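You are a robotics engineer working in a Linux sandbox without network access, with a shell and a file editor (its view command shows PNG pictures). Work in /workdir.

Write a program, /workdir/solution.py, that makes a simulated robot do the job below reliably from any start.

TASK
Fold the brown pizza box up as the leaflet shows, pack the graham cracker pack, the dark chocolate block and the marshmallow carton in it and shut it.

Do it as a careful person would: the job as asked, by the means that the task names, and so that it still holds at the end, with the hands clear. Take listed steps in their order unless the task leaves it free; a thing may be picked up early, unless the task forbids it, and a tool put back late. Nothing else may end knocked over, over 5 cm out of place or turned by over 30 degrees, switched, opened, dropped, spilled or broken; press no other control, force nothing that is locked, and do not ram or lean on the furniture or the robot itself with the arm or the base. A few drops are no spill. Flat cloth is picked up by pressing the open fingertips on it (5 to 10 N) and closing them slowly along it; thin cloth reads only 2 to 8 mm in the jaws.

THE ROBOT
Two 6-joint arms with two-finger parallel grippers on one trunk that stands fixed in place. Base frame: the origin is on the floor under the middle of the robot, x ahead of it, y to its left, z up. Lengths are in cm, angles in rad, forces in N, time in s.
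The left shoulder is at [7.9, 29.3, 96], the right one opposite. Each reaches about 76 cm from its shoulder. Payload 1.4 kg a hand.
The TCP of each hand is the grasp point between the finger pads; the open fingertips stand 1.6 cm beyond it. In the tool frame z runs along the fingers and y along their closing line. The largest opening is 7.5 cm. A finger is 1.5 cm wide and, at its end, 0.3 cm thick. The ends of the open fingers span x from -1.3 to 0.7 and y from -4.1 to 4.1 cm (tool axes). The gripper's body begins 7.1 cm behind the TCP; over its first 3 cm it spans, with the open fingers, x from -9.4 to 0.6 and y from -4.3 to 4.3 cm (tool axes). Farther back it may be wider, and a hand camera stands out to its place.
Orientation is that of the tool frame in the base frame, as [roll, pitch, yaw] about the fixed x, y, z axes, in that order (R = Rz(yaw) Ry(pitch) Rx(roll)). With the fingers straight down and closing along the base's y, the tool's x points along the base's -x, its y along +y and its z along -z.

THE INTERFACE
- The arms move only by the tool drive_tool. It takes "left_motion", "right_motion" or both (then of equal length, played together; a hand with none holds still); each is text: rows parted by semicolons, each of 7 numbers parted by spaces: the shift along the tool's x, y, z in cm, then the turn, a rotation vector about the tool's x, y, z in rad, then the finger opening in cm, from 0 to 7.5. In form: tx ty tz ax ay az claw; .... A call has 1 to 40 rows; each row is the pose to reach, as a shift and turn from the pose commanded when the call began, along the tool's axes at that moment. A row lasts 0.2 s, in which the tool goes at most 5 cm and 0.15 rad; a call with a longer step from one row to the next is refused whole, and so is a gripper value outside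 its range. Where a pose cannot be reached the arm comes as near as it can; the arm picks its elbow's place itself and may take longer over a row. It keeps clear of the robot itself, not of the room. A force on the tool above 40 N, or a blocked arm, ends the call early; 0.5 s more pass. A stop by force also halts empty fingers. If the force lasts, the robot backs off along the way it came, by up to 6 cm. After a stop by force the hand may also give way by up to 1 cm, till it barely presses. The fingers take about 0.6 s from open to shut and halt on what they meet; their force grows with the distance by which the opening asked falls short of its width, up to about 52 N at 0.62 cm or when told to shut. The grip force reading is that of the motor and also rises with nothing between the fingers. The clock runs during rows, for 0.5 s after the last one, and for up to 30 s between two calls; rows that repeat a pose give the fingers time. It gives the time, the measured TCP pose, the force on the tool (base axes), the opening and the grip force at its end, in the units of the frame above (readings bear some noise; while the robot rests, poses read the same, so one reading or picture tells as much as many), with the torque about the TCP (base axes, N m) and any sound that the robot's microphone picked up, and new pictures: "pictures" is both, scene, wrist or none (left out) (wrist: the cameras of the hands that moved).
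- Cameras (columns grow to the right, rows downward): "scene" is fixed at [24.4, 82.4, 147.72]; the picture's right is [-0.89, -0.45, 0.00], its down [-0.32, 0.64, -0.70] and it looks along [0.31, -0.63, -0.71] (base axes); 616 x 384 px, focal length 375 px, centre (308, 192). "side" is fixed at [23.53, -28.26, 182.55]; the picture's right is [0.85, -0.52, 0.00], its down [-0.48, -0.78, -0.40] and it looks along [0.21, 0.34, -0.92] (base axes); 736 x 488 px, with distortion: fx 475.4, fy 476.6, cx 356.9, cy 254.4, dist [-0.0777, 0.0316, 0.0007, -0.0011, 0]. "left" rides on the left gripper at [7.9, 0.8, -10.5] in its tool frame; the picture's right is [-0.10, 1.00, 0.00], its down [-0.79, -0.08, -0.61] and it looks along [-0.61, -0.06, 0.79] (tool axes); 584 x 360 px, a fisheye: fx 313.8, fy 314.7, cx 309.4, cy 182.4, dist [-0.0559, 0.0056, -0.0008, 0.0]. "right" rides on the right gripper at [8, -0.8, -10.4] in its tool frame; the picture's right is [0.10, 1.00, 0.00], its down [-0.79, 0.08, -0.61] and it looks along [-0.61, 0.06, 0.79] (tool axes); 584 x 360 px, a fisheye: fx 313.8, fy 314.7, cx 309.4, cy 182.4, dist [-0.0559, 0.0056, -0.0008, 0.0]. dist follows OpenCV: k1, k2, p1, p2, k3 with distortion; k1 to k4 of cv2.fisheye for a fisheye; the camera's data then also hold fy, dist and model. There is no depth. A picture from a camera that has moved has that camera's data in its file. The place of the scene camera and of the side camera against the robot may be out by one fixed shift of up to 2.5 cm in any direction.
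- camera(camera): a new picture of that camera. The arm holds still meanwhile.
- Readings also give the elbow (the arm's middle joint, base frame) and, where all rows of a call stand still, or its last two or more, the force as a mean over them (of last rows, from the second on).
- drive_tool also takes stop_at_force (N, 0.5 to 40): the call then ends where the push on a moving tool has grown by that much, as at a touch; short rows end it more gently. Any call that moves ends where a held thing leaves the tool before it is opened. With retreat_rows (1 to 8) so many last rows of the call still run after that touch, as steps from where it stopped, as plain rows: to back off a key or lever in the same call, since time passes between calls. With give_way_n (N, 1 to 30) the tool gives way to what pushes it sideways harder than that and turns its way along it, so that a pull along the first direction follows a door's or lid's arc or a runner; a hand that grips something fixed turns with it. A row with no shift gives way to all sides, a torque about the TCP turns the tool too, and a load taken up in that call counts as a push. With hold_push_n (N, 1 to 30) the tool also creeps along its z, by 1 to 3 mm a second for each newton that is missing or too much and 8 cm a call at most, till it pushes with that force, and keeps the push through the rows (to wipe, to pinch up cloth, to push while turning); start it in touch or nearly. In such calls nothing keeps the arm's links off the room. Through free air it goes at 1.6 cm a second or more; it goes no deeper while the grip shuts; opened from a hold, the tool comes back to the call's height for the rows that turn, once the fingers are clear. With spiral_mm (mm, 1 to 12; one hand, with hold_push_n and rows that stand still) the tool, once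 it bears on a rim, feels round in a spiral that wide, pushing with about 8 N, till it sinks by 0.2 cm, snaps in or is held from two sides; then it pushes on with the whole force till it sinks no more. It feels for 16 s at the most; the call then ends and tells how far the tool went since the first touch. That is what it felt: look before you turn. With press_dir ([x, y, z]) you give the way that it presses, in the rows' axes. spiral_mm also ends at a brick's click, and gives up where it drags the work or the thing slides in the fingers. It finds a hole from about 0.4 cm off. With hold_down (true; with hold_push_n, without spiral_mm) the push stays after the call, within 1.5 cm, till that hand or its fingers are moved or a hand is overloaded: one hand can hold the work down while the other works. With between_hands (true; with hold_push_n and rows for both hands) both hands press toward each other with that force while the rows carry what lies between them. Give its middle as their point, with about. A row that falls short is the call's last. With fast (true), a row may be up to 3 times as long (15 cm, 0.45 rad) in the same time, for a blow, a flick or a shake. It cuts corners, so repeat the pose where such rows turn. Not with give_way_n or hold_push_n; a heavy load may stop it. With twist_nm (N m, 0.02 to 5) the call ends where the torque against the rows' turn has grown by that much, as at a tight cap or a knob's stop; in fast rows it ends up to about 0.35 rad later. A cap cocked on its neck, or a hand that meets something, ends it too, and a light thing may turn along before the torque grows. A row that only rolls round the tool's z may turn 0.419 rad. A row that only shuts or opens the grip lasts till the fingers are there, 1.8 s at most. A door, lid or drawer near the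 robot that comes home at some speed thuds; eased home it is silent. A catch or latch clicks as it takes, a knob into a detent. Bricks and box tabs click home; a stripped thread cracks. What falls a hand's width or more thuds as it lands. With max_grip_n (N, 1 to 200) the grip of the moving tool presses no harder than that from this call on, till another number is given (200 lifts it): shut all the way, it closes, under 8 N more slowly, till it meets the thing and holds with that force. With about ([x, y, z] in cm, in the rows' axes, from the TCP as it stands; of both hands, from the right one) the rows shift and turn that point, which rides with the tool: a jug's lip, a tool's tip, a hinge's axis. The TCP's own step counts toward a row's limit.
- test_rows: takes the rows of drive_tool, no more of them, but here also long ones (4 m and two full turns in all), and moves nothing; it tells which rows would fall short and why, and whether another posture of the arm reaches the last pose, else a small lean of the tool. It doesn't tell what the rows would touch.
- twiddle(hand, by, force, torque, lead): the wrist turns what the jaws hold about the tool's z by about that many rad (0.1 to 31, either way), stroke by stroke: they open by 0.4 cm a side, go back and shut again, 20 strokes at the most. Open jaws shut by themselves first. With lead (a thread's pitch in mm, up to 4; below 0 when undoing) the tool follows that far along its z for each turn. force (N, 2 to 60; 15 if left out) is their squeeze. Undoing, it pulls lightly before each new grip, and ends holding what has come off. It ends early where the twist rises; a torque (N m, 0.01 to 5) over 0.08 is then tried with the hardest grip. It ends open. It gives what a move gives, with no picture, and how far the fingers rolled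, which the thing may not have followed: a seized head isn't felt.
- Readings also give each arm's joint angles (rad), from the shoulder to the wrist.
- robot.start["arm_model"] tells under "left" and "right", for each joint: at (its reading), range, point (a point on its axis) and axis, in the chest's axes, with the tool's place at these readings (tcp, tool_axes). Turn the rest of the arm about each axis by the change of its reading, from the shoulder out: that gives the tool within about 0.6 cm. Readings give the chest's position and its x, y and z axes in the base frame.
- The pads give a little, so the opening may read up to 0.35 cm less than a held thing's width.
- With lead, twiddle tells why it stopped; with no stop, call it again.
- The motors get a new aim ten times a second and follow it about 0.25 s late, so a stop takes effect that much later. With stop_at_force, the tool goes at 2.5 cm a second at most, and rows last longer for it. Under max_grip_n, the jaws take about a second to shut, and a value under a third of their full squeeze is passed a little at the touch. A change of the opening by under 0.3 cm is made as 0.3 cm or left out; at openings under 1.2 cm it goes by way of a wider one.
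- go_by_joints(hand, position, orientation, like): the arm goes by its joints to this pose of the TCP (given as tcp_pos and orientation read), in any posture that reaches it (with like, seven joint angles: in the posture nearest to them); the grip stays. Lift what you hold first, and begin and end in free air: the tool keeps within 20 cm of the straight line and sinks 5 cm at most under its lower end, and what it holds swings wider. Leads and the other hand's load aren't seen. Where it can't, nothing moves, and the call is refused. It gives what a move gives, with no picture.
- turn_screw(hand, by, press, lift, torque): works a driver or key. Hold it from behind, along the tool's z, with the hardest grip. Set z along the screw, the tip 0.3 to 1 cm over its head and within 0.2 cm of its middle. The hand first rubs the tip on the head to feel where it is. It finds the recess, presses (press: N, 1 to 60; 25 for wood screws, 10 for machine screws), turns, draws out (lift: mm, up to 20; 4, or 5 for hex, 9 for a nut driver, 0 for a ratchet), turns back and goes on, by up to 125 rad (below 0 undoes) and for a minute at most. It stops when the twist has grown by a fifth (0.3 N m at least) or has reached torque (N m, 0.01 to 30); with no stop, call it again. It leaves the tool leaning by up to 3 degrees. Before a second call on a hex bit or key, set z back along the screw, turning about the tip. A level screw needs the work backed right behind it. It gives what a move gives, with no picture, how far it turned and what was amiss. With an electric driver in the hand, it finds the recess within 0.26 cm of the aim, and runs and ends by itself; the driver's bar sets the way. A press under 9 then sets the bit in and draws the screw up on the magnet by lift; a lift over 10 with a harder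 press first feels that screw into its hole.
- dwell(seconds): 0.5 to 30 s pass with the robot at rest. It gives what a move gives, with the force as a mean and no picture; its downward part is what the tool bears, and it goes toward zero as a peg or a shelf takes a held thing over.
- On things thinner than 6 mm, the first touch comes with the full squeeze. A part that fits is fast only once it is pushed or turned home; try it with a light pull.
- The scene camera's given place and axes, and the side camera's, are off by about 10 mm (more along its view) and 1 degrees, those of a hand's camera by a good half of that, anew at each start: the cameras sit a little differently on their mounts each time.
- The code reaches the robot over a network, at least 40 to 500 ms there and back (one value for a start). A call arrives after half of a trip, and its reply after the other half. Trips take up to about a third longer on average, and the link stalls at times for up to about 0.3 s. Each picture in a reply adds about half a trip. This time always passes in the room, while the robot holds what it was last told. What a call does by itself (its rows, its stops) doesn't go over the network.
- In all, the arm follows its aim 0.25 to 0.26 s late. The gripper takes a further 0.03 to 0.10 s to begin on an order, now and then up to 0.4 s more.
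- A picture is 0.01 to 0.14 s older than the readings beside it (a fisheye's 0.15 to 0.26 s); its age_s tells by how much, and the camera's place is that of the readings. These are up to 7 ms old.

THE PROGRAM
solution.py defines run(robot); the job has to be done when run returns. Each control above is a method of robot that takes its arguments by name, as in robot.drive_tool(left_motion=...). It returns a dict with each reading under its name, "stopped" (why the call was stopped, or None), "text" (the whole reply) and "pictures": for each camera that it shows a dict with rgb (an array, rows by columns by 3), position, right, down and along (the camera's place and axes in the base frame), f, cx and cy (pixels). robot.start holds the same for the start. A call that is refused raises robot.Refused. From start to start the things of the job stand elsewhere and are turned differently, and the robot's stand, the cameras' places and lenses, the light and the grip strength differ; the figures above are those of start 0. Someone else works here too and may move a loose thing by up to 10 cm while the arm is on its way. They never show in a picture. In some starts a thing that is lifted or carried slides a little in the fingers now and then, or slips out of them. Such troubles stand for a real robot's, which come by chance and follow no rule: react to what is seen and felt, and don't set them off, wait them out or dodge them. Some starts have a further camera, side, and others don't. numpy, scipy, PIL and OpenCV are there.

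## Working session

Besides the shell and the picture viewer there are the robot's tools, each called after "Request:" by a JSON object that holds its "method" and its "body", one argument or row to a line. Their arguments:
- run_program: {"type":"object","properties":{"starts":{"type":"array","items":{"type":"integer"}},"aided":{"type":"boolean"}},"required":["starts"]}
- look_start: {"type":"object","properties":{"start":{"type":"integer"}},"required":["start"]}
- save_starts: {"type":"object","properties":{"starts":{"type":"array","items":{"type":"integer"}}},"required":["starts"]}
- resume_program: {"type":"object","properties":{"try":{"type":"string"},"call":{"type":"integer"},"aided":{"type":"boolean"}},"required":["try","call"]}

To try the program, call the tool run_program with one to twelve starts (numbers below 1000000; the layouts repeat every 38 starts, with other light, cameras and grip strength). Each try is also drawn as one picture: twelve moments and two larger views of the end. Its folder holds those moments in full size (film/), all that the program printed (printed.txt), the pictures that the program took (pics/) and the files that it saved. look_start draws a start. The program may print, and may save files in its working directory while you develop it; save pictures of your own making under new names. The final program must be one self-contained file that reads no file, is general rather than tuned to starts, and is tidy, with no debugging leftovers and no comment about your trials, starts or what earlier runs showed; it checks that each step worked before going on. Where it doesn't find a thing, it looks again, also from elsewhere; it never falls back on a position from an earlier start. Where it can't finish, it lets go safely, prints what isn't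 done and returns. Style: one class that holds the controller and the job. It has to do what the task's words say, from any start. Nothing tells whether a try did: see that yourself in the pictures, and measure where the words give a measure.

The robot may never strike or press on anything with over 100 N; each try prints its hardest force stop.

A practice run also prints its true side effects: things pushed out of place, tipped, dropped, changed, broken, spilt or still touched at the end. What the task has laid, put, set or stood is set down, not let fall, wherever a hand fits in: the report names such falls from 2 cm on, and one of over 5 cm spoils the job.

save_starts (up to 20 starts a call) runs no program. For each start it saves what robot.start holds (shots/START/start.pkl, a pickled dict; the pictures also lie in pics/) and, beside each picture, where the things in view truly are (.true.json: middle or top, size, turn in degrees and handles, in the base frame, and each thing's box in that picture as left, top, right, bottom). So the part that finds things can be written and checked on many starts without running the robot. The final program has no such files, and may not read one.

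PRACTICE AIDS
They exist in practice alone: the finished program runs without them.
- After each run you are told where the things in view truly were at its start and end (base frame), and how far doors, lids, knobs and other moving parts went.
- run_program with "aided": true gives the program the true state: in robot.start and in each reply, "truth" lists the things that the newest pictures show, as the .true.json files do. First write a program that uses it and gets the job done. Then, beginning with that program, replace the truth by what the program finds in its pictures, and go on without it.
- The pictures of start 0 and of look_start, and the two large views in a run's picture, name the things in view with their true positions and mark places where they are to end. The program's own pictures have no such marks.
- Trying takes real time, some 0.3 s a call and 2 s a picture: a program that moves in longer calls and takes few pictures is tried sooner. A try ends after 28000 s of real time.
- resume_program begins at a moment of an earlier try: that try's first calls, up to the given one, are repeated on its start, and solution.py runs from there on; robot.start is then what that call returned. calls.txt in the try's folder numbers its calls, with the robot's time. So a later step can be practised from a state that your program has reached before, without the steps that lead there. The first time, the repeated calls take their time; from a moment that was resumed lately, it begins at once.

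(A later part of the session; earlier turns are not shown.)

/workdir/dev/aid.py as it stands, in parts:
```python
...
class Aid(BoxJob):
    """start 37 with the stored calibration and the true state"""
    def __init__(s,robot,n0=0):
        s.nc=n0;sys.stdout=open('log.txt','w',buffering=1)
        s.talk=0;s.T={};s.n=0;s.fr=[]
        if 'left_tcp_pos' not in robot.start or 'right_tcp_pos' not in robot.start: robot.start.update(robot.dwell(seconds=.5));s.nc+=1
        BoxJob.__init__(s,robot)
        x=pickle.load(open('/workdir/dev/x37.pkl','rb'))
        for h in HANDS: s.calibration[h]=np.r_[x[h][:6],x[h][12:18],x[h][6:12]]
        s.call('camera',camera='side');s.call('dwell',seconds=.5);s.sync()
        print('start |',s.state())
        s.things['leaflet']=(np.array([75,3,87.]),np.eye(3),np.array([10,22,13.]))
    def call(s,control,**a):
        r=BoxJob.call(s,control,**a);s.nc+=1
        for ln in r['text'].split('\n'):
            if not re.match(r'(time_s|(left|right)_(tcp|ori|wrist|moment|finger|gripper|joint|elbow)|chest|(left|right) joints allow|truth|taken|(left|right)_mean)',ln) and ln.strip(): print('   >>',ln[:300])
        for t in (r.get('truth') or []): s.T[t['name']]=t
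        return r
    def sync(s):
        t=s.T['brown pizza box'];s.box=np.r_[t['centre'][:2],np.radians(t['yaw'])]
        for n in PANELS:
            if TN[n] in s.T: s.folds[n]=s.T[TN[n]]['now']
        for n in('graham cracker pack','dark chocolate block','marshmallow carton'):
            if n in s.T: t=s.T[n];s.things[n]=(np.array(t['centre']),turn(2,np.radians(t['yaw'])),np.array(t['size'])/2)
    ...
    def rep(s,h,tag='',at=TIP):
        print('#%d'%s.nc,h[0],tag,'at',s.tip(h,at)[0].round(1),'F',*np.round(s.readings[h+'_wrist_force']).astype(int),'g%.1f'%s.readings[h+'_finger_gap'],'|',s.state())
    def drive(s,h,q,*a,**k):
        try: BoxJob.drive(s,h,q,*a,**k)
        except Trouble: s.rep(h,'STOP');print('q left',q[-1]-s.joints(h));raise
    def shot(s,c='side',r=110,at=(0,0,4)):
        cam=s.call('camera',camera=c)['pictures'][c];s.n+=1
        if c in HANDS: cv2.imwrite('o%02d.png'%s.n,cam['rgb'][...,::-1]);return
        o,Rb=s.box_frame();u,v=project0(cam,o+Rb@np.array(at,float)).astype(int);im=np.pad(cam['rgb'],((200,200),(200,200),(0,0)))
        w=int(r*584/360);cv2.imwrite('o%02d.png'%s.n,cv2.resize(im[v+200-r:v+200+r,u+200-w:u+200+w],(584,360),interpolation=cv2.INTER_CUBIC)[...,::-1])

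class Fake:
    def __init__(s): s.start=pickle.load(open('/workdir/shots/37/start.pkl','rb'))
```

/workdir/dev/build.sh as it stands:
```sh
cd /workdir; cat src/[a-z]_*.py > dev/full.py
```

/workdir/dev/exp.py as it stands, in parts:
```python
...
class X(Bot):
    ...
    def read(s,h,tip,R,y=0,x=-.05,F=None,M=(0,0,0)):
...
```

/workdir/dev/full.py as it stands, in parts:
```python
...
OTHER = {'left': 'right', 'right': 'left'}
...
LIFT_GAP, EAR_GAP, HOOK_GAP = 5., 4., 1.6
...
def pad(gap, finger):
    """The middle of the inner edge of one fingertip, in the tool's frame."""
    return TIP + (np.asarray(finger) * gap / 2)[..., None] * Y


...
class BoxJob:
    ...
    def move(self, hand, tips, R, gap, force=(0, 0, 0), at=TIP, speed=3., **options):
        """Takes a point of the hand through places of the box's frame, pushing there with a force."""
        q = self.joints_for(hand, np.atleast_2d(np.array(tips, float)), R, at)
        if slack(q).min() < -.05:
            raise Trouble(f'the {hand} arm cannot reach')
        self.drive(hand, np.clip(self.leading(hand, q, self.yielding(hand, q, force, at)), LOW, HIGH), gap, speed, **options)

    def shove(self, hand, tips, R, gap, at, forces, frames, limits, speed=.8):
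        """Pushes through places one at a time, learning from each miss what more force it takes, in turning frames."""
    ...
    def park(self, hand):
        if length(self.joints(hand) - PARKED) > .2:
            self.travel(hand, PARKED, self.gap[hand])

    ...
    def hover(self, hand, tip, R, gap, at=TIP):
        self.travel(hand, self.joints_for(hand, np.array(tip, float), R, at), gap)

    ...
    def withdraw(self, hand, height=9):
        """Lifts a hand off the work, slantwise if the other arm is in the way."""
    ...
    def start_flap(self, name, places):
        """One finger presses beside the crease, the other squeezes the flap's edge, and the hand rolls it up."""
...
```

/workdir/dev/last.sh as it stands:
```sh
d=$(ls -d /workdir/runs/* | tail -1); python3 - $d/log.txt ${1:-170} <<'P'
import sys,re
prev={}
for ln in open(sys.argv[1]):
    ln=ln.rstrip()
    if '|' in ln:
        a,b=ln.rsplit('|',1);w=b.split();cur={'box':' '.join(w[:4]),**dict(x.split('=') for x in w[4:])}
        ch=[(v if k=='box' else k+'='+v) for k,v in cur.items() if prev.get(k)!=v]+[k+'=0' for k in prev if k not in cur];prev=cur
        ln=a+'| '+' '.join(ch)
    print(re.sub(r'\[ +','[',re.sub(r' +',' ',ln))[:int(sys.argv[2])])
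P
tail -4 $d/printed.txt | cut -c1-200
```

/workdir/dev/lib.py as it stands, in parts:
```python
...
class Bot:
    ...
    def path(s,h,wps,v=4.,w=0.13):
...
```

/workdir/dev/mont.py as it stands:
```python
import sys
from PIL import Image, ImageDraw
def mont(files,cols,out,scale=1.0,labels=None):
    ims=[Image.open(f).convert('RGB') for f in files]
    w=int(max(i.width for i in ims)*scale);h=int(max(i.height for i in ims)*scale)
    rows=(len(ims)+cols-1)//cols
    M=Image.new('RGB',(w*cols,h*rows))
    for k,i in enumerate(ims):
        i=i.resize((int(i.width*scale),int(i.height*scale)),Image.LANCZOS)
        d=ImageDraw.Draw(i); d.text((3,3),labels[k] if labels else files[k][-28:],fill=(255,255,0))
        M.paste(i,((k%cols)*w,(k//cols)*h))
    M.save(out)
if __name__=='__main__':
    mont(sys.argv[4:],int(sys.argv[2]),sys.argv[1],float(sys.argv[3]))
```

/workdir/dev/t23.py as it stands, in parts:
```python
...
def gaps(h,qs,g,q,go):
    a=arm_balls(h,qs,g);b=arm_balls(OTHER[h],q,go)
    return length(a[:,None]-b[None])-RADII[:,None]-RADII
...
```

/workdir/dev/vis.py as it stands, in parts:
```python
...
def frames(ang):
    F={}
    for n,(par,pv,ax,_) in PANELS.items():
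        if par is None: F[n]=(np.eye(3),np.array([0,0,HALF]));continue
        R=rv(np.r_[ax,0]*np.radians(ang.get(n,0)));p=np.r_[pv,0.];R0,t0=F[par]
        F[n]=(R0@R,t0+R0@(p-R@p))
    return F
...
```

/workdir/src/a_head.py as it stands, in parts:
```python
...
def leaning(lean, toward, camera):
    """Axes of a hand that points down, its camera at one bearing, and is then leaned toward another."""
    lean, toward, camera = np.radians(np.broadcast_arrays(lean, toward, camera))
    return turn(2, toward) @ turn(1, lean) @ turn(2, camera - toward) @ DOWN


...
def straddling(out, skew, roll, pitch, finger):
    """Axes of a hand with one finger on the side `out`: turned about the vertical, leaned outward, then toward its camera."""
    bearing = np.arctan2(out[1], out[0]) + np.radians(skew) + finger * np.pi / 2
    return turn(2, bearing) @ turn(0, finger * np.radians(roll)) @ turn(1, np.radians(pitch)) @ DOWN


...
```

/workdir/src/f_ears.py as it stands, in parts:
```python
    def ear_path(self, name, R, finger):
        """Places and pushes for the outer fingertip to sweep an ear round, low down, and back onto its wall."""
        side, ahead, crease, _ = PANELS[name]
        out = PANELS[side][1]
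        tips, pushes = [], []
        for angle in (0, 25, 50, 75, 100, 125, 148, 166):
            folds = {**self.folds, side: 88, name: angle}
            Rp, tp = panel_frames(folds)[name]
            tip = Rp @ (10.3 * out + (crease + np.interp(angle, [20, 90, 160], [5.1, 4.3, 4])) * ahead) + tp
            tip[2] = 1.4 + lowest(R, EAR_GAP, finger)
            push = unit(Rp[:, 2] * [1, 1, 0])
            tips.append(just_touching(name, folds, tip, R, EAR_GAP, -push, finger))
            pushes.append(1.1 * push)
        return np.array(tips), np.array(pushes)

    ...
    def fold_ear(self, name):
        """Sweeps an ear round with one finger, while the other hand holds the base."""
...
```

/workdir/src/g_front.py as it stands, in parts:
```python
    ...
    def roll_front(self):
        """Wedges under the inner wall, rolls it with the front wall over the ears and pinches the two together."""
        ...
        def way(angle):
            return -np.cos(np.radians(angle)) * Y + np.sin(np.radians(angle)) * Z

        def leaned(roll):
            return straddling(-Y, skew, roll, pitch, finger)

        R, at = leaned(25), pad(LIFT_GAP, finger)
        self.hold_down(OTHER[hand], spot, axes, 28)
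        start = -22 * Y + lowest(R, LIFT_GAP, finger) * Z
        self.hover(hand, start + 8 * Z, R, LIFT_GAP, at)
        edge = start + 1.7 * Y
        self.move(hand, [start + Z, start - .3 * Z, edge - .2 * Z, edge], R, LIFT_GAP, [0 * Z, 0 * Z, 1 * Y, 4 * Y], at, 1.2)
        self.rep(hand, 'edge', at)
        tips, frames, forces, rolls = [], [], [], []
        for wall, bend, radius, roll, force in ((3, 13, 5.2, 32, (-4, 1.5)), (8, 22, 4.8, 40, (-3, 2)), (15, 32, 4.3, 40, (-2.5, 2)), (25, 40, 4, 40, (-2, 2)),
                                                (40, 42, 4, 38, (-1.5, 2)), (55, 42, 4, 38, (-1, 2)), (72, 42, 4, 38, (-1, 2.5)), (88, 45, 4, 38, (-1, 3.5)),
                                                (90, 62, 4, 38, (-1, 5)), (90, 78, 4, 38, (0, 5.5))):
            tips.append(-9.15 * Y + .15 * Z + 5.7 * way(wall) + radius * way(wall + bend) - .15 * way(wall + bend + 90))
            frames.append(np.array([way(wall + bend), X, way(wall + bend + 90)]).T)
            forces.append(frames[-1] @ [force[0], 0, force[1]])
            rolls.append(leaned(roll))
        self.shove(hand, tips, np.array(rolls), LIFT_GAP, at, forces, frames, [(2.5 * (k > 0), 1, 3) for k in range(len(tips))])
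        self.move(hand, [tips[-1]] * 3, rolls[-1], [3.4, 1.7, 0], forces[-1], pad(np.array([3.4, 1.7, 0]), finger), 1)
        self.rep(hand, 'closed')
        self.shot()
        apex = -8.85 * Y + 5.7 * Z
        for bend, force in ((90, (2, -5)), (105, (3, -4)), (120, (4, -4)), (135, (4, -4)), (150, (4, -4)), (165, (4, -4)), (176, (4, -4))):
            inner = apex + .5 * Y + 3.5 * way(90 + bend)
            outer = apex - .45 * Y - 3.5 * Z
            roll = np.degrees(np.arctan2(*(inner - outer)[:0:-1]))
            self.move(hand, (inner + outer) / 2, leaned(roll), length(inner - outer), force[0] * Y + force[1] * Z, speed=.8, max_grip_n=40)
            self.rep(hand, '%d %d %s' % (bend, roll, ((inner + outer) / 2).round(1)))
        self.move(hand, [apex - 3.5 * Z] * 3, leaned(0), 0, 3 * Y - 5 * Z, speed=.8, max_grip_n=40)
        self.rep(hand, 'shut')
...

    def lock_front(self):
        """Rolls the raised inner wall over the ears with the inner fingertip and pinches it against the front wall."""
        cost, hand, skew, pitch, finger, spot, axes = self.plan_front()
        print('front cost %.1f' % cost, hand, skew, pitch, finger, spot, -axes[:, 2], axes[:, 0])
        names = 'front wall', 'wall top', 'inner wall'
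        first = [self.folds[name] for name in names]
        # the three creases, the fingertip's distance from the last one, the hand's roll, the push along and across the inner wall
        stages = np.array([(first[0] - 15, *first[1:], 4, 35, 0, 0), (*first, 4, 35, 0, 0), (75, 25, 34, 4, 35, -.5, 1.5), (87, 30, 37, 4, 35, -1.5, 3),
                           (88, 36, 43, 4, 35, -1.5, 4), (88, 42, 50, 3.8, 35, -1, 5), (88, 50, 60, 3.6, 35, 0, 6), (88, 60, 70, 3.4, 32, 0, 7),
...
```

```bash
cd /workdir; bash dev/last.sh
```

```text
start | 39.2 10.0 y-1 t0 ns=76 fs=84 ffe=-1 fbe=-1
near side crease 0.3 left [-8.65 0. 0.15] -1.0 [16. 5.] [0. -18. 0.3] [-0.04 -0.2 0.98] [-0.87 0.49 0.07]
#87 l [-9.4 0. 4.4] [1.4 0. 0.1] at [-9.2 -0.1 4.3] F -3 2 0 g1.6 | ns=91
#88 l [-7.9 0. 4.4] [3.1 0.1 -0.5] at [-7.2 -0.1 4.3] F -8 2 0 g1.6 | ns=112
#89 l [-6.7 0. 4. ] [3.9 -0. -1.9] at [-6.1 -0.1 3.7] F -6 1 1 g1.6 | ns=128
#90 l [-5.8 0. 3.4] [4.2 -0.1 -3.2] at [-5.7 -0.1 3.2] F -11 3 4 g1.6 | ns=136 nfe=-1 nbe=-2
#91 l [-5. 0. 2.5] [3.8 -0. -4.7] at [-5.6 -0.1 3.2] F -10 2 7 g1.6 | ns=139 nfe=-5 nbe=-5
#92 l [-4.5 0. 1.5] [2.4 0.3 -8.3] at [-5.3 -0.2 3.2] F -3 0 14 g1.6 | ns=142 nfe=-11 nbe=-11
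#93 l [-4.5 0. 1.5] [2. 0.9 -11.7] at [-5.3 -0.2 3. ] F -7 0 17 g1.6 | ns=145 nfe=-17 nbe=-17
#94 l [-4.5 0. 1.5] [1.1 1.5 -12. ] at [-5.1 -0.1 2.9] F -1 -3 16 g1.6 | ns=147 nfe=-22 nbe=-22
#95 l held at [-4.7 -0.2 2.3] F -2 -2 14 g1.6 | ns=154 nfe=-50 nbe=-50
#98 l done at [-7.9 -0.1 9.7] F 0 0 -1 g3.0 | ns=92 nfe=-25 nbe=-25
far side crease 0.4 left [8.65 0. 0.15] 1.0 [16. 10.] [0. -18. 0.3] [-0.16 -0.13 0.98] [-0.99 0.01 -0.16]
#105 l [8.6 0. 4.5] [-1.4 0. -0.1] at [8.1 0.1 3.9] F -2 1 0 g1.6 | fs=102
#106 l [7.4 0. 4.3] [-3.3 0.1 0.2] at [6.8 0.1 3.6] F 4 -2 -2 g1.6 | fs=120
#107 l [6.5 0. 3.9] [-4.6 0.2 -0.7] at [5.5 0.2 3.4] F -1 3 1 g1.6 | fs=136
#108 l [5.6 0. 3.2] [-4.9 0.2 -2.4] at [5.5 0.2 3.4] F 2 1 4 g1.6 | fs=138 ffe=-3 fbe=-3
#109 l [5. 0. 2.4] [-4.4 -0.1 -5.7] at [5.4 0.2 3.2] F 5 1 9 g1.6 | fs=140 ffe=-7 fbe=-7
#110 l [4.6 0. 1.5] [-1.7 -0.6 -9.9] at [6.1 0.1 2.7] F 2 1 12 g1.6 | fs=141 ffe=-10 fbe=-10
#111 l [4.6 0. 1.5] [-1.9 -1.3 -11.8] at [6.1 0.1 2.7] F 2 2 13 g1.6 | fs=142 ffe=-12 fbe=-12
#112 l [4.6 0. 1.5] [-1.8 -2. -11.8] at [6.2 0. 2.6] F 0 5 13 g1.6 | fs=143 ffe=-13 fbe=-14
#113 l held at [6.2 0.1 2.5] F 2 3 12 g1.6 | ffe=-15 fbe=-16
#116 l done at [7.1 0.3 9.8] F 1 1 -1 g3.0 | fs=86 ffe=-3 fbe=-4
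```

```bash
cd /workdir; python3 - <<'E'
s=open('src/f_ears.py').read()
s=s.replace("for angle in (0, 25, 50, 75, 100, 125, 148, 166):","for angle in (min(self.folds[name], 0), 20, 50, 75, 100, 125, 148, 166):")
open('src/f_ears.py','w').write(s)
s=open('src/g_front.py').read()
a=s.index("        for wall, bend, radius, roll, force in (");b=s.index("    def lock_front")
s=s[:a]+'''        for wall, bend, radius, roll, force in ((3, 13, 5.2, 32, (-4, 1.5)), (8, 22, 4.8, 40, (-3, 2)), (15, 32, 4.3, 40, (-2.5, 2)), (25, 36, 4, 40, (-2, 2)),
                                                (40, 34, 4, 38, (-1.5, 2)), (55, 30, 4, 38, (-1, 2)), (72, 30, 4, 38, (-1, 2.5)), (86, 36, 4, 38, (-1.5, 3))):
            tips.append(-9.15 * Y + .15 * Z + 5.7 * way(wall) + radius * way(wall + bend) - .15 * way(wall + bend + 90))
            frames.append(np.array([way(wall + bend), X, way(wall + bend + 90)]).T)
            forces.append(frames[-1] @ [force[0], 0, force[1]])
            rolls.append(leaned(roll))
        self.shove(hand, tips, np.array(rolls), LIFT_GAP, at, forces, frames, [(2.5 * (k > 0), 1, 3) for k in range(len(tips))])
        self.move(hand, [tips[-2], tips[-3], tips[-3] + 4 * (Z - Y), tips[-3] + 9 * Z - 6 * Y], rolls[-1], LIFT_GAP, at=at, speed=1.5)
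        self.rep(hand, 'done')
        self.withdraw(OTHER[hand])

'''+s[b:]
open('src/g_front.py','w').write(s)
E
bash dev/build.sh; cat > solution.py <<'E'
import sys
sys.path.insert(0,'/workdir/dev')
from aid import *
def run(robot):
    b=Aid(robot,116);b.talk=0
    b.start_flap('inner wall',(-2,));b.sync()
    b.fold_ear('near front ear');b.sync()
    b.fold_ear('far front ear');b.sync()
    b.talk=1;b.roll_front();b.sync()
    b.lock_front();b.sync()
    b.park('left');b.park('right');b.shot();b.shot('scene',70)
E
```

```text
(no output)
```

Request:
{"method": "resume_program", "body": {
  "try": "052_start37",
  "call": 116,
  "aided": true
}}

```text
start 37: the program ran to its end; ended at 520 s after 77 calls; force stops 0; side effects: none; picture: runs/053_start37/film.png
truly, at the start (base frame, cm): brown pizza box middle [46.6, 2.2, 74.1], turned 2.0 degrees; graham cracker pack middle [22.1, -27.0, 75.1], turned -92.0 degrees; brown pizza box inside top [46.6, 2.4, 74.3], turned 2.0 degrees; dark chocolate block middle [40.6, -22.0, 74.8], turned -162.0 degrees; marshmallow carton middle [40.9, -37.2, 75.3], turned -142.0 degrees; brown pizza box left side middle [35.2, 1.8, 74.1], turned to -0.0 degrees (shut 90.0, open 0.0); brown pizza box left front ear middle [35.6, -9.9, 74.1], turned to -0.0 degrees (shut 90.0, open 0.0); brown pizza box left back ear middle [34.9, 13.6, 74.1], turned to 0.0 degrees (shut 90.0, open 0.0); brown pizza box front wall middle [47.0, -9.7, 74.1], turned to -0.0 degrees (shut 90.0, open 0.0); brown pizza box wall top middle [47.1, -12.8, 74.1], turned to -0.0 degrees (shut 90.0, open 0.0); brown pizza box inner wall middle [47.2, -15.9, 74.1], turned to -0.0 degrees (shut 90.0, open 0.0); brown pizza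 box back wall middle [46.3, 14.1, 74.1], turned to -0.0 degrees (shut 90.0, open 0.0); brown pizza box left lid wing middle [35.6, 25.5, 74.1], turned to 0.0 degrees (shut 90.0, open 0.0); brown pizza box right side middle [58.1, 2.5, 74.1], turned to -0.0 degrees (shut 90.0, open 0.0); brown pizza box right front ear middle [58.4, -9.2, 74.1], turned to -0.0 degrees (shut 90.0, open 0.0); brown pizza box lid middle [46.0, 25.5, 74.1], turned to 0.0 degrees (shut 90.0, open 0.0)
truly, at the end (base frame, cm): brown pizza box middle [38.6, 9.8, 74.2], turned -2.0 degrees; graham cracker pack middle [22.1, -27.0, 75.1], turned -92.0 degrees; brown pizza box inside top [38.6, 9.9, 74.3], turned -2.0 degrees; dark chocolate block middle [40.6, -22.1, 74.8], turned -164.0 degrees; marshmallow carton middle [40.9, -37.2, 75.3], turned -142.0 degrees; brown pizza box left lid wing middle [29.2, 33.9, 74.2], turned to 0.5 degrees (shut 90.0, open 0.0); brown pizza box lid flap middle [40.0, 44.0, 74.2], turned to 0.0 degrees (shut 90.0, open 0.0); brown pizza box lid middle [39.6, 33.1, 74.2], turned to -0.0 degrees (shut 90.0, open 0.0); brown pizza box left back ear middle [29.7, 21.8, 76.9], turned to -15.1 degrees (shut 90.0, open 0.0); brown pizza box back wall middle [39.1, 21.7, 74.2], turned to 0.0 degrees (shut 90.0, open 0.0); brown pizza box right lid wing middle [49.9, 33.0, 74.2], turned to 0.0 degrees (shut 90.0, open 0.0); brown pizza box right back ear middle [48.1, 21.1, 76.9], turned to -3.2 degrees (shut 90.0, open 0.0); brown pizza box left side middle [30.0, 10.1, 76.9], turned to 90.3 degrees (shut 90.0, open 0.0)
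truly, parts that move: brown pizza box left side turns from 90 (shut) to 0 (open) degrees: -0 at the start, -0 to 154.2 on the way, 90.3 at the end; brown pizza box left front ear turns from 90 (shut) to 0 (open) degrees: -0 at the start, -49.5 to 165.1 on the way, 87.6 at the end; brown pizza box left back ear turns from 90 (shut) to 0 (open) degrees: 0 at the start, -49.8 to 0 on the way, -15.1 at the end; brown pizza box front wall turns from 90 (shut) to 0 (open) degrees: -0 at the start, -0.1 to 90.7 on the way, 51.3 at the end; brown pizza box wall top turns from 90 (shut) to 0 (open) degrees: -0 at the start, -0.2 to 97.6 on the way, 55.5 at the end; brown pizza box inner wall turns from 90 (shut) to 0 (open) degrees: -0 at the start, -0 to 67.7 on the way, 36.9 at the end; brown pizza box back wall turns from 90 (shut) to 0 (open) degrees: -0 at the start, -0.2 to -0 on the way, 0 at the end; brown pizza box left lid wing turns from 90 (shut) to 0 (open) degrees: 0 at the start, 0 to 0.5 on the way, 0.5 at the end
```

```bash
cd /workdir; bash dev/last.sh
```

```text
start | 39.2 10.0 y-1 t0 ns=92 fs=86 nfe=-25 ffe=-3 nbe=-25 fbe=-4
inner wall start 0.2 right [-2. -15.15 0.3 ] 0.0 5.0 -1.0
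#123 r land 2.6 at [-1.9 -15.1 0.4] F 0 0 1 g6.4 | 
#125 r shut 2.5 at [-2.1 -15. 0.1] F 3 2 30 g5.6 | 39.2 9.9 y-1 t0 ns=91 fs=85
#126 r top -31.2 at [-2. -15.1 0.7] F -1 -6 26 g5.4 | wt=9 iw=26
#129 r left at [-2.2 -18.1 8.3] F -5 -5 0 g6.3 | iw=8 wt=0
near front ear cost 1.6 right 1.0 [0. 5. 40.] [-8.75 5. 3. ] [-0.03 0.34 0.94] [-0.01 -0.94 0.34]
#133 l gripped at [-8.7 4.9 3.1] F -3 1 0 g0.2 | 39.3 9.8 y-2 t0 ns=88 nbe=-7
#137 r [-6.5 -5.2 1.9] at [-6.9 -5.4 1.9] F 2 -1 1 g3.9 | 39.4 9.8 y-2 t0 ns=87 nfe=165 nbe=-6
#141 r done at [-2.6 -10.7 9.7] F 1 0 0 g4.0 | 39.0 9.7 y-2 t0 nfe=87 nbe=-15
far front ear cost 1.5 right -1.0 [0. 5. 35.] [8.75 5. 3. ] [0.03 0.42 0.91] [0.01 -0.91 0.42]
#145 l gripped at [8.7 5. 2.7] F -3 -1 0 g0.2 | 38.9 9.8 y-3 t0 fs=88
#149 r [6.4 -5.3 1.9] at [6.6 -5.9 2. ] F -5 -3 2 g3.9 | 39.0 9.8 y-2 t0 ffe=168
#153 r done at [2.4 -10.9 9.7] F 0 0 -1 g4.0 | 38.5 9.8 y-2 t0 fs=85 ffe=89 fbe=-3
front cost 0.3 right 0.0 0.0 -1.0 [-3. 3. 0.3] [-0.04 0.2 0.98] [-0.87 -0.49 0.07]
#159 r edge at [0.2 -20.2 0.3] F -1 -5 -1 g5.1 | iw=9
#160 r [0. -19.9 1.7] [0. 4.3 0.3] at [0.1 -19.2 2. ] F 1 -2 -1 g5.1 | fw=7 wt=5 iw=15
#161 r [0. -19. 3.2] [-0.1 2.4 1. ] at [0.2 -18.5 3.3] F 5 1 -4 g5.1 | fw=12 wt=7 iw=17
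#162 r [0. -17.7 4.7] [-0.3 1.6 1.5] at [0.1 -17.6 4.6] F 0 -1 -1 g5.1 | fw=16 wt=10 iw=21
#163 r [0. -16.4 6. ] [-0.5 1.6 1.5] at [0.1 -16.6 5.9] F 4 -3 -2 g5.1 | 38.6 9.8 y-2 t0 fw=26
#164 r [0. -14.8 7.6] [-0.5 2.3 1.3] at [0.1 -14.5 7.8] F 1 -1 -4 g5.1 | fw=45 wt=9 iw=18
#165 r [0. -12.9 8.8] [-0.6 2.1 1.2] at [0.1 -12.6 8.9] F -2 -4 -2 g5.1 | fw=59 wt=8 iw=17
#166 r [0. -10.2 9.5] [-0.7 2.2 0.9] at [-0.2 -9.6 10.3] F -1 -2 0 g5.1 | nfe=88 fw=78 wt=7
#167 r [0. -7.6 9.3] [-0.3 1.7 -1.5] at [-0.2 -7.8 9.1] F -2 -3 0 g5.1 | nfe=90 ffe=90 fw=90 iw=16
#168 r done at [-0.1 -16.8 19.1] F 0 0 -1 g5.1 | nfe=87 ffe=89 fw=43 wt=1 iw=10
front cost 30.5 right 0.0 0.0 -1.0 [-3. 3. 0.3] [-0.07 0.42 0.91] [-1. -0.02 -0.07]
#176 r [0. -7.8 9.2] [0. 0.7 -1.4] at [-0.1 -8.5 8.4] F -2 -3 0 g6.9 | nfe=90 ffe=90 fw=90 wt=6 iw=14
#177 r [0. -5.6 8.1] [-0. 0.9 -3. ] at [-0.1 -7. 7.5] F -2 -6 4 g6.9 | nfe=94 ffe=92 fw=91 wt=30 iw=25
#178 r [0. -5.1 7.3] [0.2 2. -6.5] at [-0.1 -6.2 6.2] F 2 -4 5 g6.9 | ns=86 nfe=95 ffe=96 wt=64 iw=24
#179 r [0. -5.1 6.3] [-0. 1. -7.6] at [-0. -6.2 5.8] F -1 -4 8 g7.0 | ns=87 fs=86 ffe=97 wt=70 iw=27
#181 r [0. -5.4 5.1] 4.8 at [-0.1 -6.1 4. ] F -1 0 7 g4.8 | ns=90 fs=90 nfe=92 ffe=92 fw=90 wt=98 iw=31
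#182 r [0. -6. 4.] 3.9 at [-0.1 -6.5 2.9] F 0 1 5 g3.8 | nfe=91 ffe=91 iw=48
#183 r [0. -6.9 3.1] 2.6 at [-0.3 -6.9 2.2] F 6 4 1 g2.7 | nfe=90 ffe=90 wt=97 iw=60
#184 r [0. -7.6 2.5] 1.7 at [-0.3 -7.4 2. ] F -2 -1 3 g2.1 | fw=89 wt=96 iw=65
#185 r [0. -8.3 2.1] 1.0 at [-0.3 -7.7 2.1] F -3 -2 2 g2.1 | wt=95 iw=66
#186 r shut at [-0.3 -8.2 2.1] F 1 0 5 g2.0 | wt=94 iw=67
#189 r done at [-0.1 -8.9 9.5] F 0 0 -1 g4.0 | fs=86 nfe=88 ffe=88 fw=51 wt=56 iw=37
```

```bash
cd /workdir; cat > solution.py <<'E'
import sys
sys.path.insert(0,'/workdir/dev')
from aid import *
def run(robot):
    b=Aid(robot,183);b.talk=0;h='right'
    for hh,r in (('right',None),):
        pass
    R=lambda roll:straddling(-Y,0,roll,0,-1)
    b.gap[h]=2.6
    # the command that stands: last pose of call 183
    import json
    b.aim=pickle.load(open('/workdir/dev/aim.pkl','rb'))
E
grep -n "^18[0-9]" runs/053*/calls.txt | head; ls runs/053*
```

```text
180:180 496.7 s camera
181:181 498.2 s drive_tool
182:182 499.9 s drive_tool
183:183 501.6 s drive_tool
184:184 503.2 s drive_tool
185:185 504.8 s drive_tool
186:186 506.2 s drive_tool
187:187 506.4 s camera
188:188 509.1 s drive_tool
189:189 511.2 s drive_tool
calls.txt
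film
film.png
log.txt
o01.png
o02.png
o03.png
o04.png
pics
printed.txt
solution.py
```

```bash
cd /workdir; python3 - <<'E'
s=open('dev/aid.py').read()
s=s.replace("def __init__(s,robot,n0=0):","def __init__(s,robot,n0=0,run=None):")
s=s.replace("s.call('camera',camera='side');s.call('dwell',seconds=.5);s.sync()","""s.saved={}
        if run:
            s.saved={k:v for k,v in pickle.load(open('/workdir/runs/%s/states.pkl'%run,'rb')).items() if k<=n0};s.__dict__.update(pickle.loads(s.saved[max(s.saved)]))
        else: s.call('camera',camera='side');s.call('dwell',seconds=.5);s.sync()""")
s=s.replace("    def sync(s):","""    def save(s):
        s.saved[s.nc]=pickle.dumps({k:getattr(s,k) for k in('aim','gap','folds','box','things','T')});pickle.dump(s.saved,open('states.pkl','wb'))
    def sync(s):""")
s=s.replace("        try: BoxJob.drive(s,h,q,*a,**k)\n","        try: BoxJob.drive(s,h,q,*a,**k);s.save()\n")
open('dev/aid.py','w').write(s)
s=open('src/g_front.py').read()
a=s.index("        self.shot()\n        for k in range(6")
s=s[:a]+'''        for k in range(6, 8):
            self.move(hand, [tips[k]] * 2, R[k], gaps[k], forces[k][2] * Z - 3 * Z, pad(gaps[k], -finger), .8)
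            self.rep(hand, '%s %.1f' % (tips[k].round(1), gaps[k]), pad(gaps[k], -finger))
        outer = np.array([0, -9.35, 1.])
        for roll, gap, lift in ((12, 3.2, -5), (-5, 3, -4), (-5, 0, 0), (8, 0, 2), (0, 0, -8)):
            span = max(gap, 1.2)
            self.move(hand, [outer] * 3, straddling(-Y, skew, roll, pitch, finger), gap, lift * Z, pad(span, finger), .8)
            self.rep(hand, '%d %.1f' % (roll, gap))
        self.shot()
        self.move(hand, [(0, -8.8, 1), (0, -8.8, 1), (0, -8.8, 10)], R[-1], 4, speed=1.5)
        self.withdraw(OTHER[hand])
        self.rep(hand, 'done')
'''
open('src/g_front.py','w').write(s)
E
bash dev/build.sh; cat > solution.py <<'E'
import sys
sys.path.insert(0,'/workdir/dev')
from aid import *
def run(robot):
    b=Aid(robot,169);b.talk=1
    b.lock_front();b.sync()
    b.park('left');b.park('right');b.shot();b.shot('scene',70)
E
```

```text
(no output)
```

Request:
{"method": "resume_program", "body": {
  "try": "053_start37",
  "call": 169,
  "aided": true
}}

```text
start 37: the program ran to its end; ended at 527 s after 28 calls; force stops 0; side effects: none; picture: runs/054_start37/film.png
truly, at the start (base frame, cm): brown pizza box middle [46.6, 2.2, 74.1], turned 2.0 degrees; graham cracker pack middle [22.1, -27.0, 75.1], turned -92.0 degrees; brown pizza box inside top [46.6, 2.4, 74.3], turned 2.0 degrees; dark chocolate block middle [40.6, -22.0, 74.8], turned -162.0 degrees; marshmallow carton middle [40.9, -37.2, 75.3], turned -142.0 degrees; brown pizza box left side middle [35.2, 1.8, 74.1], turned to -0.0 degrees (shut 90.0, open 0.0); brown pizza box left front ear middle [35.6, -9.9, 74.1], turned to -0.0 degrees (shut 90.0, open 0.0); brown pizza box left back ear middle [34.9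, 13.6, 74.1], turned to 0.0 degrees (shut 90.0, open 0.0); brown pizza box front wall middle [47.0, -9.7, 74.1], turned to -0.0 degrees (shut 90.0, open 0.0); brown pizza box wall top middle [47.1, -12.8, 74.1], turned to -0.0 degrees (shut 90.0, open 0.0); brown pizza box inner wall middle [47.2, -15.9, 74.1], turned to -0.0 degrees (shut 90.0, open 0.0); brown pizza box back wall middle [46.3, 14.1, 74.1], turned to -0.0 degrees (shut 90.0, open 0.0); brown pizza box left lid wing middle [35.6, 25.5, 74.1], turned to 0.0 degrees (shut 90.0, open 0.0); brown pizza box right side middle [58.1, 2.5, 74.1], turned to -0.0 degrees (shut 90.0, open 0.0); brown pizza box right front ear middle [58.4, -9.2, 74.1], turned to -0.0 degrees (shut 90.0, open 0.0); brown pizza box lid middle [46.0, 25.5, 74.1], turned to 0.0 degrees (shut 90.0, open 0.0)
truly, at the end (base frame, cm): brown pizza box middle [38.9, 9.4, 74.2], turned -5.0 degrees; graham cracker pack middle [22.1, -27.0, 75.1], turned -92.0 degrees; brown pizza box inside top [38.9, 9.5, 74.3], turned -5.0 degrees; dark chocolate block middle [40.6, -22.1, 74.8], turned -164.0 degrees; marshmallow carton middle [40.9, -37.2, 75.3], turned -142.0 degrees; brown pizza box left lid wing middle [30.5, 33.8, 74.2], turned to 0.5 degrees (shut 90.0, open 0.0); brown pizza box lid flap middle [41.7, 43.5, 74.2], turned to 0.0 degrees (shut 90.0, open 0.0); brown pizza box lid middle [40.8, 32.6, 74.1], turned to -0.0 degrees (shut 90.0, open 0.0); brown pizza box left back ear middle [30.5, 21.8, 76.9], turned to -15.1 degrees (shut 90.0, open 0.0); brown pizza box back wall middle [39.9, 21.2, 74.1], turned to -0.0 degrees (shut 90.0, open 0.0); brown pizza box right lid wing middle [51.2, 32.1, 74.2], turned to 0.0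 degrees (shut 90.0, open 0.0); brown pizza box right back ear middle [48.6, 20.3, 76.9], turned to -3.2 degrees (shut 90.0, open 0.0); brown pizza box left side middle [30.3, 10.1, 76.9], turned to 90.2 degrees (shut 90.0, open 0.0)
truly, parts that move: brown pizza box left side turns from 90 (shut) to 0 (open) degrees: -0 at the start, -0 to 91.5 on the way, 90.2 at the end; brown pizza box left front ear turns from 90 (shut) to 0 (open) degrees: -0 at the start, -24.9 to 165.1 on the way, 89.6 at the end; brown pizza box left back ear turns from 90 (shut) to 0 (open) degrees: 0 at the start, -25.1 to 0 on the way, -15.1 at the end; brown pizza box front wall turns from 90 (shut) to 0 (open) degrees: -0 at the start, -0.1 to 90.6 on the way, 89.8 at the end; brown pizza box wall top turns from 90 (shut) to 0 (open) degrees: -0 at the start, -0.2 to 98.1 on the way, 69.5 at the end; brown pizza box inner wall turns from 90 (shut) to 0 (open) degrees: -0 at the start, -0 to 113.7 on the way, 108.9 at the end; brown pizza box back wall turns from 90 (shut) to 0 (open) degrees: -0 at the start, -0 to -0 on the way, -0 at the end; brown pizza box left lid wing turns from 90 (shut) to 0 (open) degrees: 0 at the start, 0 to 0.5 on the way, 0.5 at the end
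```

```bash
cd /workdir; bash dev/last.sh
```

```text
start | 38.6 9.8 y-2 t0 ns=87 fs=85 nfe=87 ffe=89 nbe=-15 fbe=-3 fw=43 wt=1 iw=10
front cost 30.5 right 0.0 0.0 -1.0 [-3. 3. 0.3] [-0.07 0.42 0.91] [-1. -0.02 -0.07]
#180 r [0. -7.8 9.2] [0. 0.7 -1.4] at [-0.2 -8.5 8.4] F 0 -2 0 g6.9 | nfe=90 ffe=90 fw=90 wt=5 iw=14
#181 r [0. -5.6 8.1] [0. 1.1 -3.3] at [-0.2 -6.9 7.5] F -2 -5 5 g6.9 | nfe=93 ffe=92 fw=91 wt=32 iw=24
#182 r [0. -5.1 7.3] [0.2 2. -6.6] at [-0.2 -6.2 6.1] F -5 -6 6 g6.9 | ns=86 fs=86 nfe=95 ffe=96 wt=65
#183 r [0. -5.1 6.3] [0.1 1. -7.4] at [-0.1 -6.2 5.7] F 1 -3 7 g7.0 | ns=87 ffe=97 wt=70 iw=27
#184 r [0. -5.4 5.1] 4.8 at [-0.1 -6.2 4. ] F 0 0 6 g4.8 | ns=90 fs=90 nfe=92 ffe=92 fw=90 wt=98 iw=31
#185 r [0. -6. 4.] 3.9 at [-0.1 -6.3 3.3] F 0 1 4 g4.0 | nfe=91 iw=43
#186 r 12 3.2 at [-0.3 -7.8 1. ] F -1 -1 3 g3.1 | nfe=90 ffe=91 iw=56
#187 r -5 3.0 at [-0.3 -7.9 0.4] F -2 -2 3 g3.0 | ffe=90 wt=97 iw=61
#188 r -5 0.0 at [-0.3 -8.9 0.4] F -3 -4 -1 g0.9 | wt=68 iw=112
#189 r 8 0.0 at [-0.1 -9.4 0.4] F 5 9 -2 g1.0 | 38.9 9.4 y-5 t0 wt=66 iw=114
#190 r 0 0.0 at [-0.3 -9.2 0.6] F -4 -4 5 g0.8 | wt=70 iw=110
#193 r done at [-0. -8.8 9.7] F 1 1 1 g4.0 | iw=109
```

```bash
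cd /workdir; d=$(ls -d runs/* | tail -1); python3 dev/mont.py view/a.png 2 0.9 $d/o0[2-3].png; grep -i -c "click\|sound" $d/log.txt $d/printed.txt; cat > solution.py <<'E'
import sys
sys.path.insert(0,'/workdir/dev')
from aid import *
def run(robot):
    b=Aid(robot,197,'054_start37');b.talk=1;b.sync()
    for x in (0,4.8,-4.8):
        R=straddling(X,0,0,0,-1);h='right';tip=np.array([x,-8.8,6.])
        b.hover(h,tip+4*Z,R,0);b.move(h,[tip+Z,tip],R,0);b.rep(h)
        for f in (10,25): b.move(h,[tip]*2,R,0,-f*Z,speed=1);b.rep(h,str(f))
        b.move(h,tip+4*Z,R,0);b.rep(h)
    print(b.readings['text'][:900]);print(b.T['brown pizza box inner wall'],b.T['brown pizza box wall top'])
E
```

```text
runs/054_start37/log.txt:0
runs/054_start37/printed.txt:0
```

View /workdir/view/a.png

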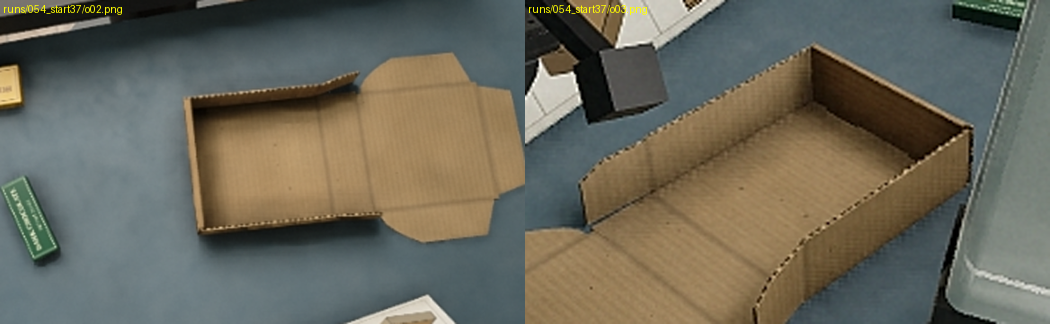

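Request:
{"method": "resume_program", "body": {
  "try": "054_start37",
  "call": 197,
  "aided": true
}}

```text
start 37: the program ran to its end; ended at 556 s after 15 calls; force stops 0; side effects: none; picture: runs/055_start37/film.png
truly, at the start (base frame, cm): brown pizza box middle [46.6, 2.2, 74.1], turned 2.0 degrees; graham cracker pack middle [22.1, -27.0, 75.1], turned -92.0 degrees; brown pizza box inside top [46.6, 2.4, 74.3], turned 2.0 degrees; dark chocolate block middle [40.6, -22.0, 74.8], turned -162.0 degrees; marshmallow carton middle [40.9, -37.2, 75.3], turned -142.0 degrees; brown pizza box left side middle [35.2, 1.8, 74.1], turned to -0.0 degrees (shut 90.0, open 0.0); brown pizza box left front ear middle [35.6, -9.9, 74.1], turned to -0.0 degrees (shut 90.0, open 0.0); brown pizza box left back ear middle [34.9, 13.6, 74.1], turned to 0.0 degrees (shut 90.0, open 0.0); brown pizza box front wall middle [47.0, -9.7, 74.1], turned to -0.0 degrees (shut 90.0, open 0.0); brown pizza box wall top middle [47.1, -12.8, 74.1], turned to -0.0 degrees (shut 90.0, open 0.0); brown pizza box inner wall middle [47.2, -15.9, 74.1], turned to -0.0 degrees (shut 90.0, open 0.0); brown pizza box back wall middle [46.3, 14.1, 74.1], turned to -0.0 degrees (shut 90.0, open 0.0); brown pizza box left lid wing middle [35.6, 25.5, 74.1], turned to 0.0 degrees (shut 90.0, open 0.0); brown pizza box right side middle [58.1, 2.5, 74.1], turned to -0.0 degrees (shut 90.0, open 0.0); brown pizza box right front ear middle [58.4, -9.2, 74.1], turned to -0.0 degrees (shut 90.0, open 0.0); brown pizza box lid middle [46.0, 25.5, 74.1], turned to 0.0 degrees (shut 90.0, open 0.0)
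truly, at the end (base frame, cm): brown pizza box middle [38.8, 9.2, 74.2], turned -5.0 degrees; graham cracker pack middle [22.1, -27.0, 75.1], turned -92.0 degrees; brown pizza box inside top [38.8, 9.4, 74.3], turned -5.0 degrees; dark chocolate block middle [40.6, -22.1, 74.8], turned -164.0 degrees; marshmallow carton middle [40.9, -37.2, 75.3], turned -142.0 degrees; brown pizza box wall top middle [38.0, 0.4, 79.8], turned to 70.0 degrees (shut 90.0, open 0.0); brown pizza box left front ear middle [32.4, 0.9, 76.9], turned to 89.6 degrees (shut 90.0, open 0.0); brown pizza box inner wall middle [38.1, 0.8, 77.2], turned to 107.9 degrees (shut 90.0, open 0.0); brown pizza box front wall middle [38.0, 0.1, 76.9], turned to 89.8 degrees (shut 90.0, open 0.0); brown pizza box left side middle [30.2, 9.9, 76.9], turned to 90.2 degrees (shut 90.0, open 0.0); brown pizza box right front ear middle [43.7, -0.1, 76.9], turned to 89.6 degrees (shut 90.0, open 0.0); brown pizza box right side middle [47.4, 8.5, 76.9], turned to 89.9 degrees (shut 90.0, open 0.0); brown pizza box left back ear middle [30.4, 21.6, 76.9], turned to -15.1 degrees (shut 90.0, open 0.0); brown pizza box back wall middle [39.8, 21.1, 74.2], turned to -0.3 degrees (shut 90.0, open 0.0); brown pizza box right back ear middle [48.6, 20.2, 76.9], turned to -3.2 degrees (shut 90.0, open 0.0); brown pizza box left lid wing middle [30.5, 33.7, 74.2], turned to 0.5 degrees (shut 90.0, open 0.0)
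truly, parts that move: brown pizza box left side turns from 90 (shut) to 0 (open) degrees: -0 at the start, -0 to 90.3 on the way, 90.2 at the end; brown pizza box left front ear turns from 90 (shut) to 0 (open) degrees: -0 at the start, -0 to 95.1 on the way, 89.6 at the end; brown pizza box left back ear turns from 90 (shut) to 0 (open) degrees: 0 at the start, -15.1 to 0 on the way, -15.1 at the end; brown pizza box front wall turns from 90 (shut) to 0 (open) degrees: -0 at the start, -0 to 90.6 on the way, 89.8 at the end; brown pizza box wall top turns from 90 (shut) to 0 (open) degrees: -0 at the start, -0 to 98.1 on the way, 70 at the end; brown pizza box inner wall turns from 90 (shut) to 0 (open) degrees: -0 at the start, -0 to 113.7 on the way, 107.9 at the end; brown pizza box back wall turns from 90 (shut) to 0 (open) degrees: -0 at the start, -0.3 to -0 on the way, -0.3 at the end; brown pizza box left lid wing turns from 90 (shut) to 0 (open) degrees: 0 at the start, 0 to 0.5 on the way, 0.5 at the end
```

```bash
cd /workdir; bash dev/last.sh 500
```

```text
start | 38.9 9.4 y-5 t0 ns=90 fs=90 nfe=90 ffe=90 nbe=-15 fbe=-3 fw=90 wt=70 iw=109
#199 r at [0. -8.6 6.3] F -1 -1 1 g0.0 | 
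#200 r 10 at [-0.2 -8.6 6.1] F 4 4 11 g0.0 | 
#201 r 25 at [-0.2 -8.6 6.1] F -1 0 25 g0.0 | iw=108
#202 r at [-0.1 -8.8 9.6] F 4 4 -1 g0.0 | 38.9 9.3 y-5 t0
#204 r at [4.9 -8.7 6.4] F 4 5 0 g0.0 | 
#205 r 10 at [4.8 -8.6 6. ] F 2 3 10 g0.0 | 
#206 r 25 at [4.9 -8.5 6.1] F -3 -3 24 g0.0 | 
#207 r at [4.7 -8.8 9.8] F 8 6 0 g0.0 | 38.8 9.3 y-5 t0
#209 r at [-4.8 -8.7 6.3] F 2 4 1 g0.0 | 
#210 r 10 at [-4.8 -8.8 6.1] F -1 -1 10 g0.0 | 
#211 r 25 at [-4.9 -8.7 6.1] F 0 0 26 g0.0 | 
#212 r at [-4.9 -9. 9.7] F -5 -8 -1 g0.0 | 38.8 9.2 y-5 t0
time_s: 555.4
left_tcp_pos: [27.86, 42.6, 101.9]
left_orientation: [3.062, 0.173, 3.133]
left_wrist_force: [-0.4, 0.0, -1.0]
left_moment: [0.01, -0.03, 0.02]
left_finger_gap: 0.0
left_gripper_force: 36.0
left_joint angles: [-0.449, -0.091, 0.0, 1.744, 1.299, 1.567, -0.45]
left_elbow: [5.59, 29.78, 122.31]
right_tcp_pos: [32.9, 1.81, 85.78]
right_orientation: [-3.129, 0.046, -1.649]
right_wrist_force: [-5.0, -8.1, -0.6]
right_moment: [0.07, -0.01, -0.02]
right_finger_gap: 0.0
right_gripper_force: 38.4
right_joint angles: [0.92, 0.731, 0.0, 1.307, 1.058, 1.557, -0.571]
right_elbow: [17.89, -14.39, 115.69]
right joints allow a turn about the tool's z of: [2.618, -1.396]
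chest position: [0.0, 0.0, 96.02]
chest axes: [[1.0, 0.0, 0.0], [0.0, 1.0, 0.0], [0.0, 0.0, 1.0]]
{'name': 'brown pizza box inner wall', 'centre': [38.1, 0.8, 77.2], 'handles': [[38.1, 0.9, 75.3]], 'moves': 'turns', 'axis': [-1.0, 0.09, 0.0], 'pivot': [38.1, 0.7, 79.9], 'now': 107.9, 'shut_open': [90.0, 0.0]} {'name': 'brown pizza box wall top', 'centre': [38.0, 0.4, 79.8], 'moves': 'turns', 'axis': [-1.0, 0.09, 0.0], 'pivot': [38.0, 0.1, 79.6], 'now': 70.0, 'shut_open': [90.0, 0.0]}
```

```bash
cd /workdir; python3 - <<'E'
s=open('dev/aid.py').read()
s=s.replace("        for t in (r.get('truth')","        for m in re.findall(r'.{0,40}(?:click|sound|heard|thud).{0,60}',r['text']): print('   >>>',m)\n        for t in (r.get('truth')")
open('dev/aid.py','w').write(s)
E
cat > solution.py <<'E'
import sys
sys.path.insert(0,'/workdir/dev')
from aid import *
def run(robot):
    b=Aid(robot,187,'054_start37');b.talk=1;h='right'
    outer = np.array([0, -9.35, 1.])
    for roll, gap, lift in ((-5, 0, 0), (0, 0, -8)):
        b.move(h, [outer] * 5, straddling(-Y, 0, roll, 0, -1), gap, lift * Z, pad(1.2, -1), .8);b.rep(h)
        print({k:v for k,v in b.readings.items() if not re.match('left|right|chest|truth|text|arm_m',k)})
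    R=straddling(-Y,0,0,0,-1)
    b.move(h, [(0, -8.8, 1), (0, -8.8, 1), (0, -8.8, 10)], R, 4, speed=1.5);b.rep(h)
    for k in range(3): b.call('dwell',seconds=30);b.rep(h);print(b.T['brown pizza box inner wall']['now'],b.T['brown pizza box wall top']['now'])
    # look into the corner with the right hand's camera
    b.withdraw('left');b.park('left')
    A=leaning(25,270,90);b.hover(h,(3,-3,7),A,7);b.shot('right')
    b.park('right');b.hover('left',(3,-4,4),leaning(25,90,90),7);b.shot('left')
E
```

```text
(no output)
```

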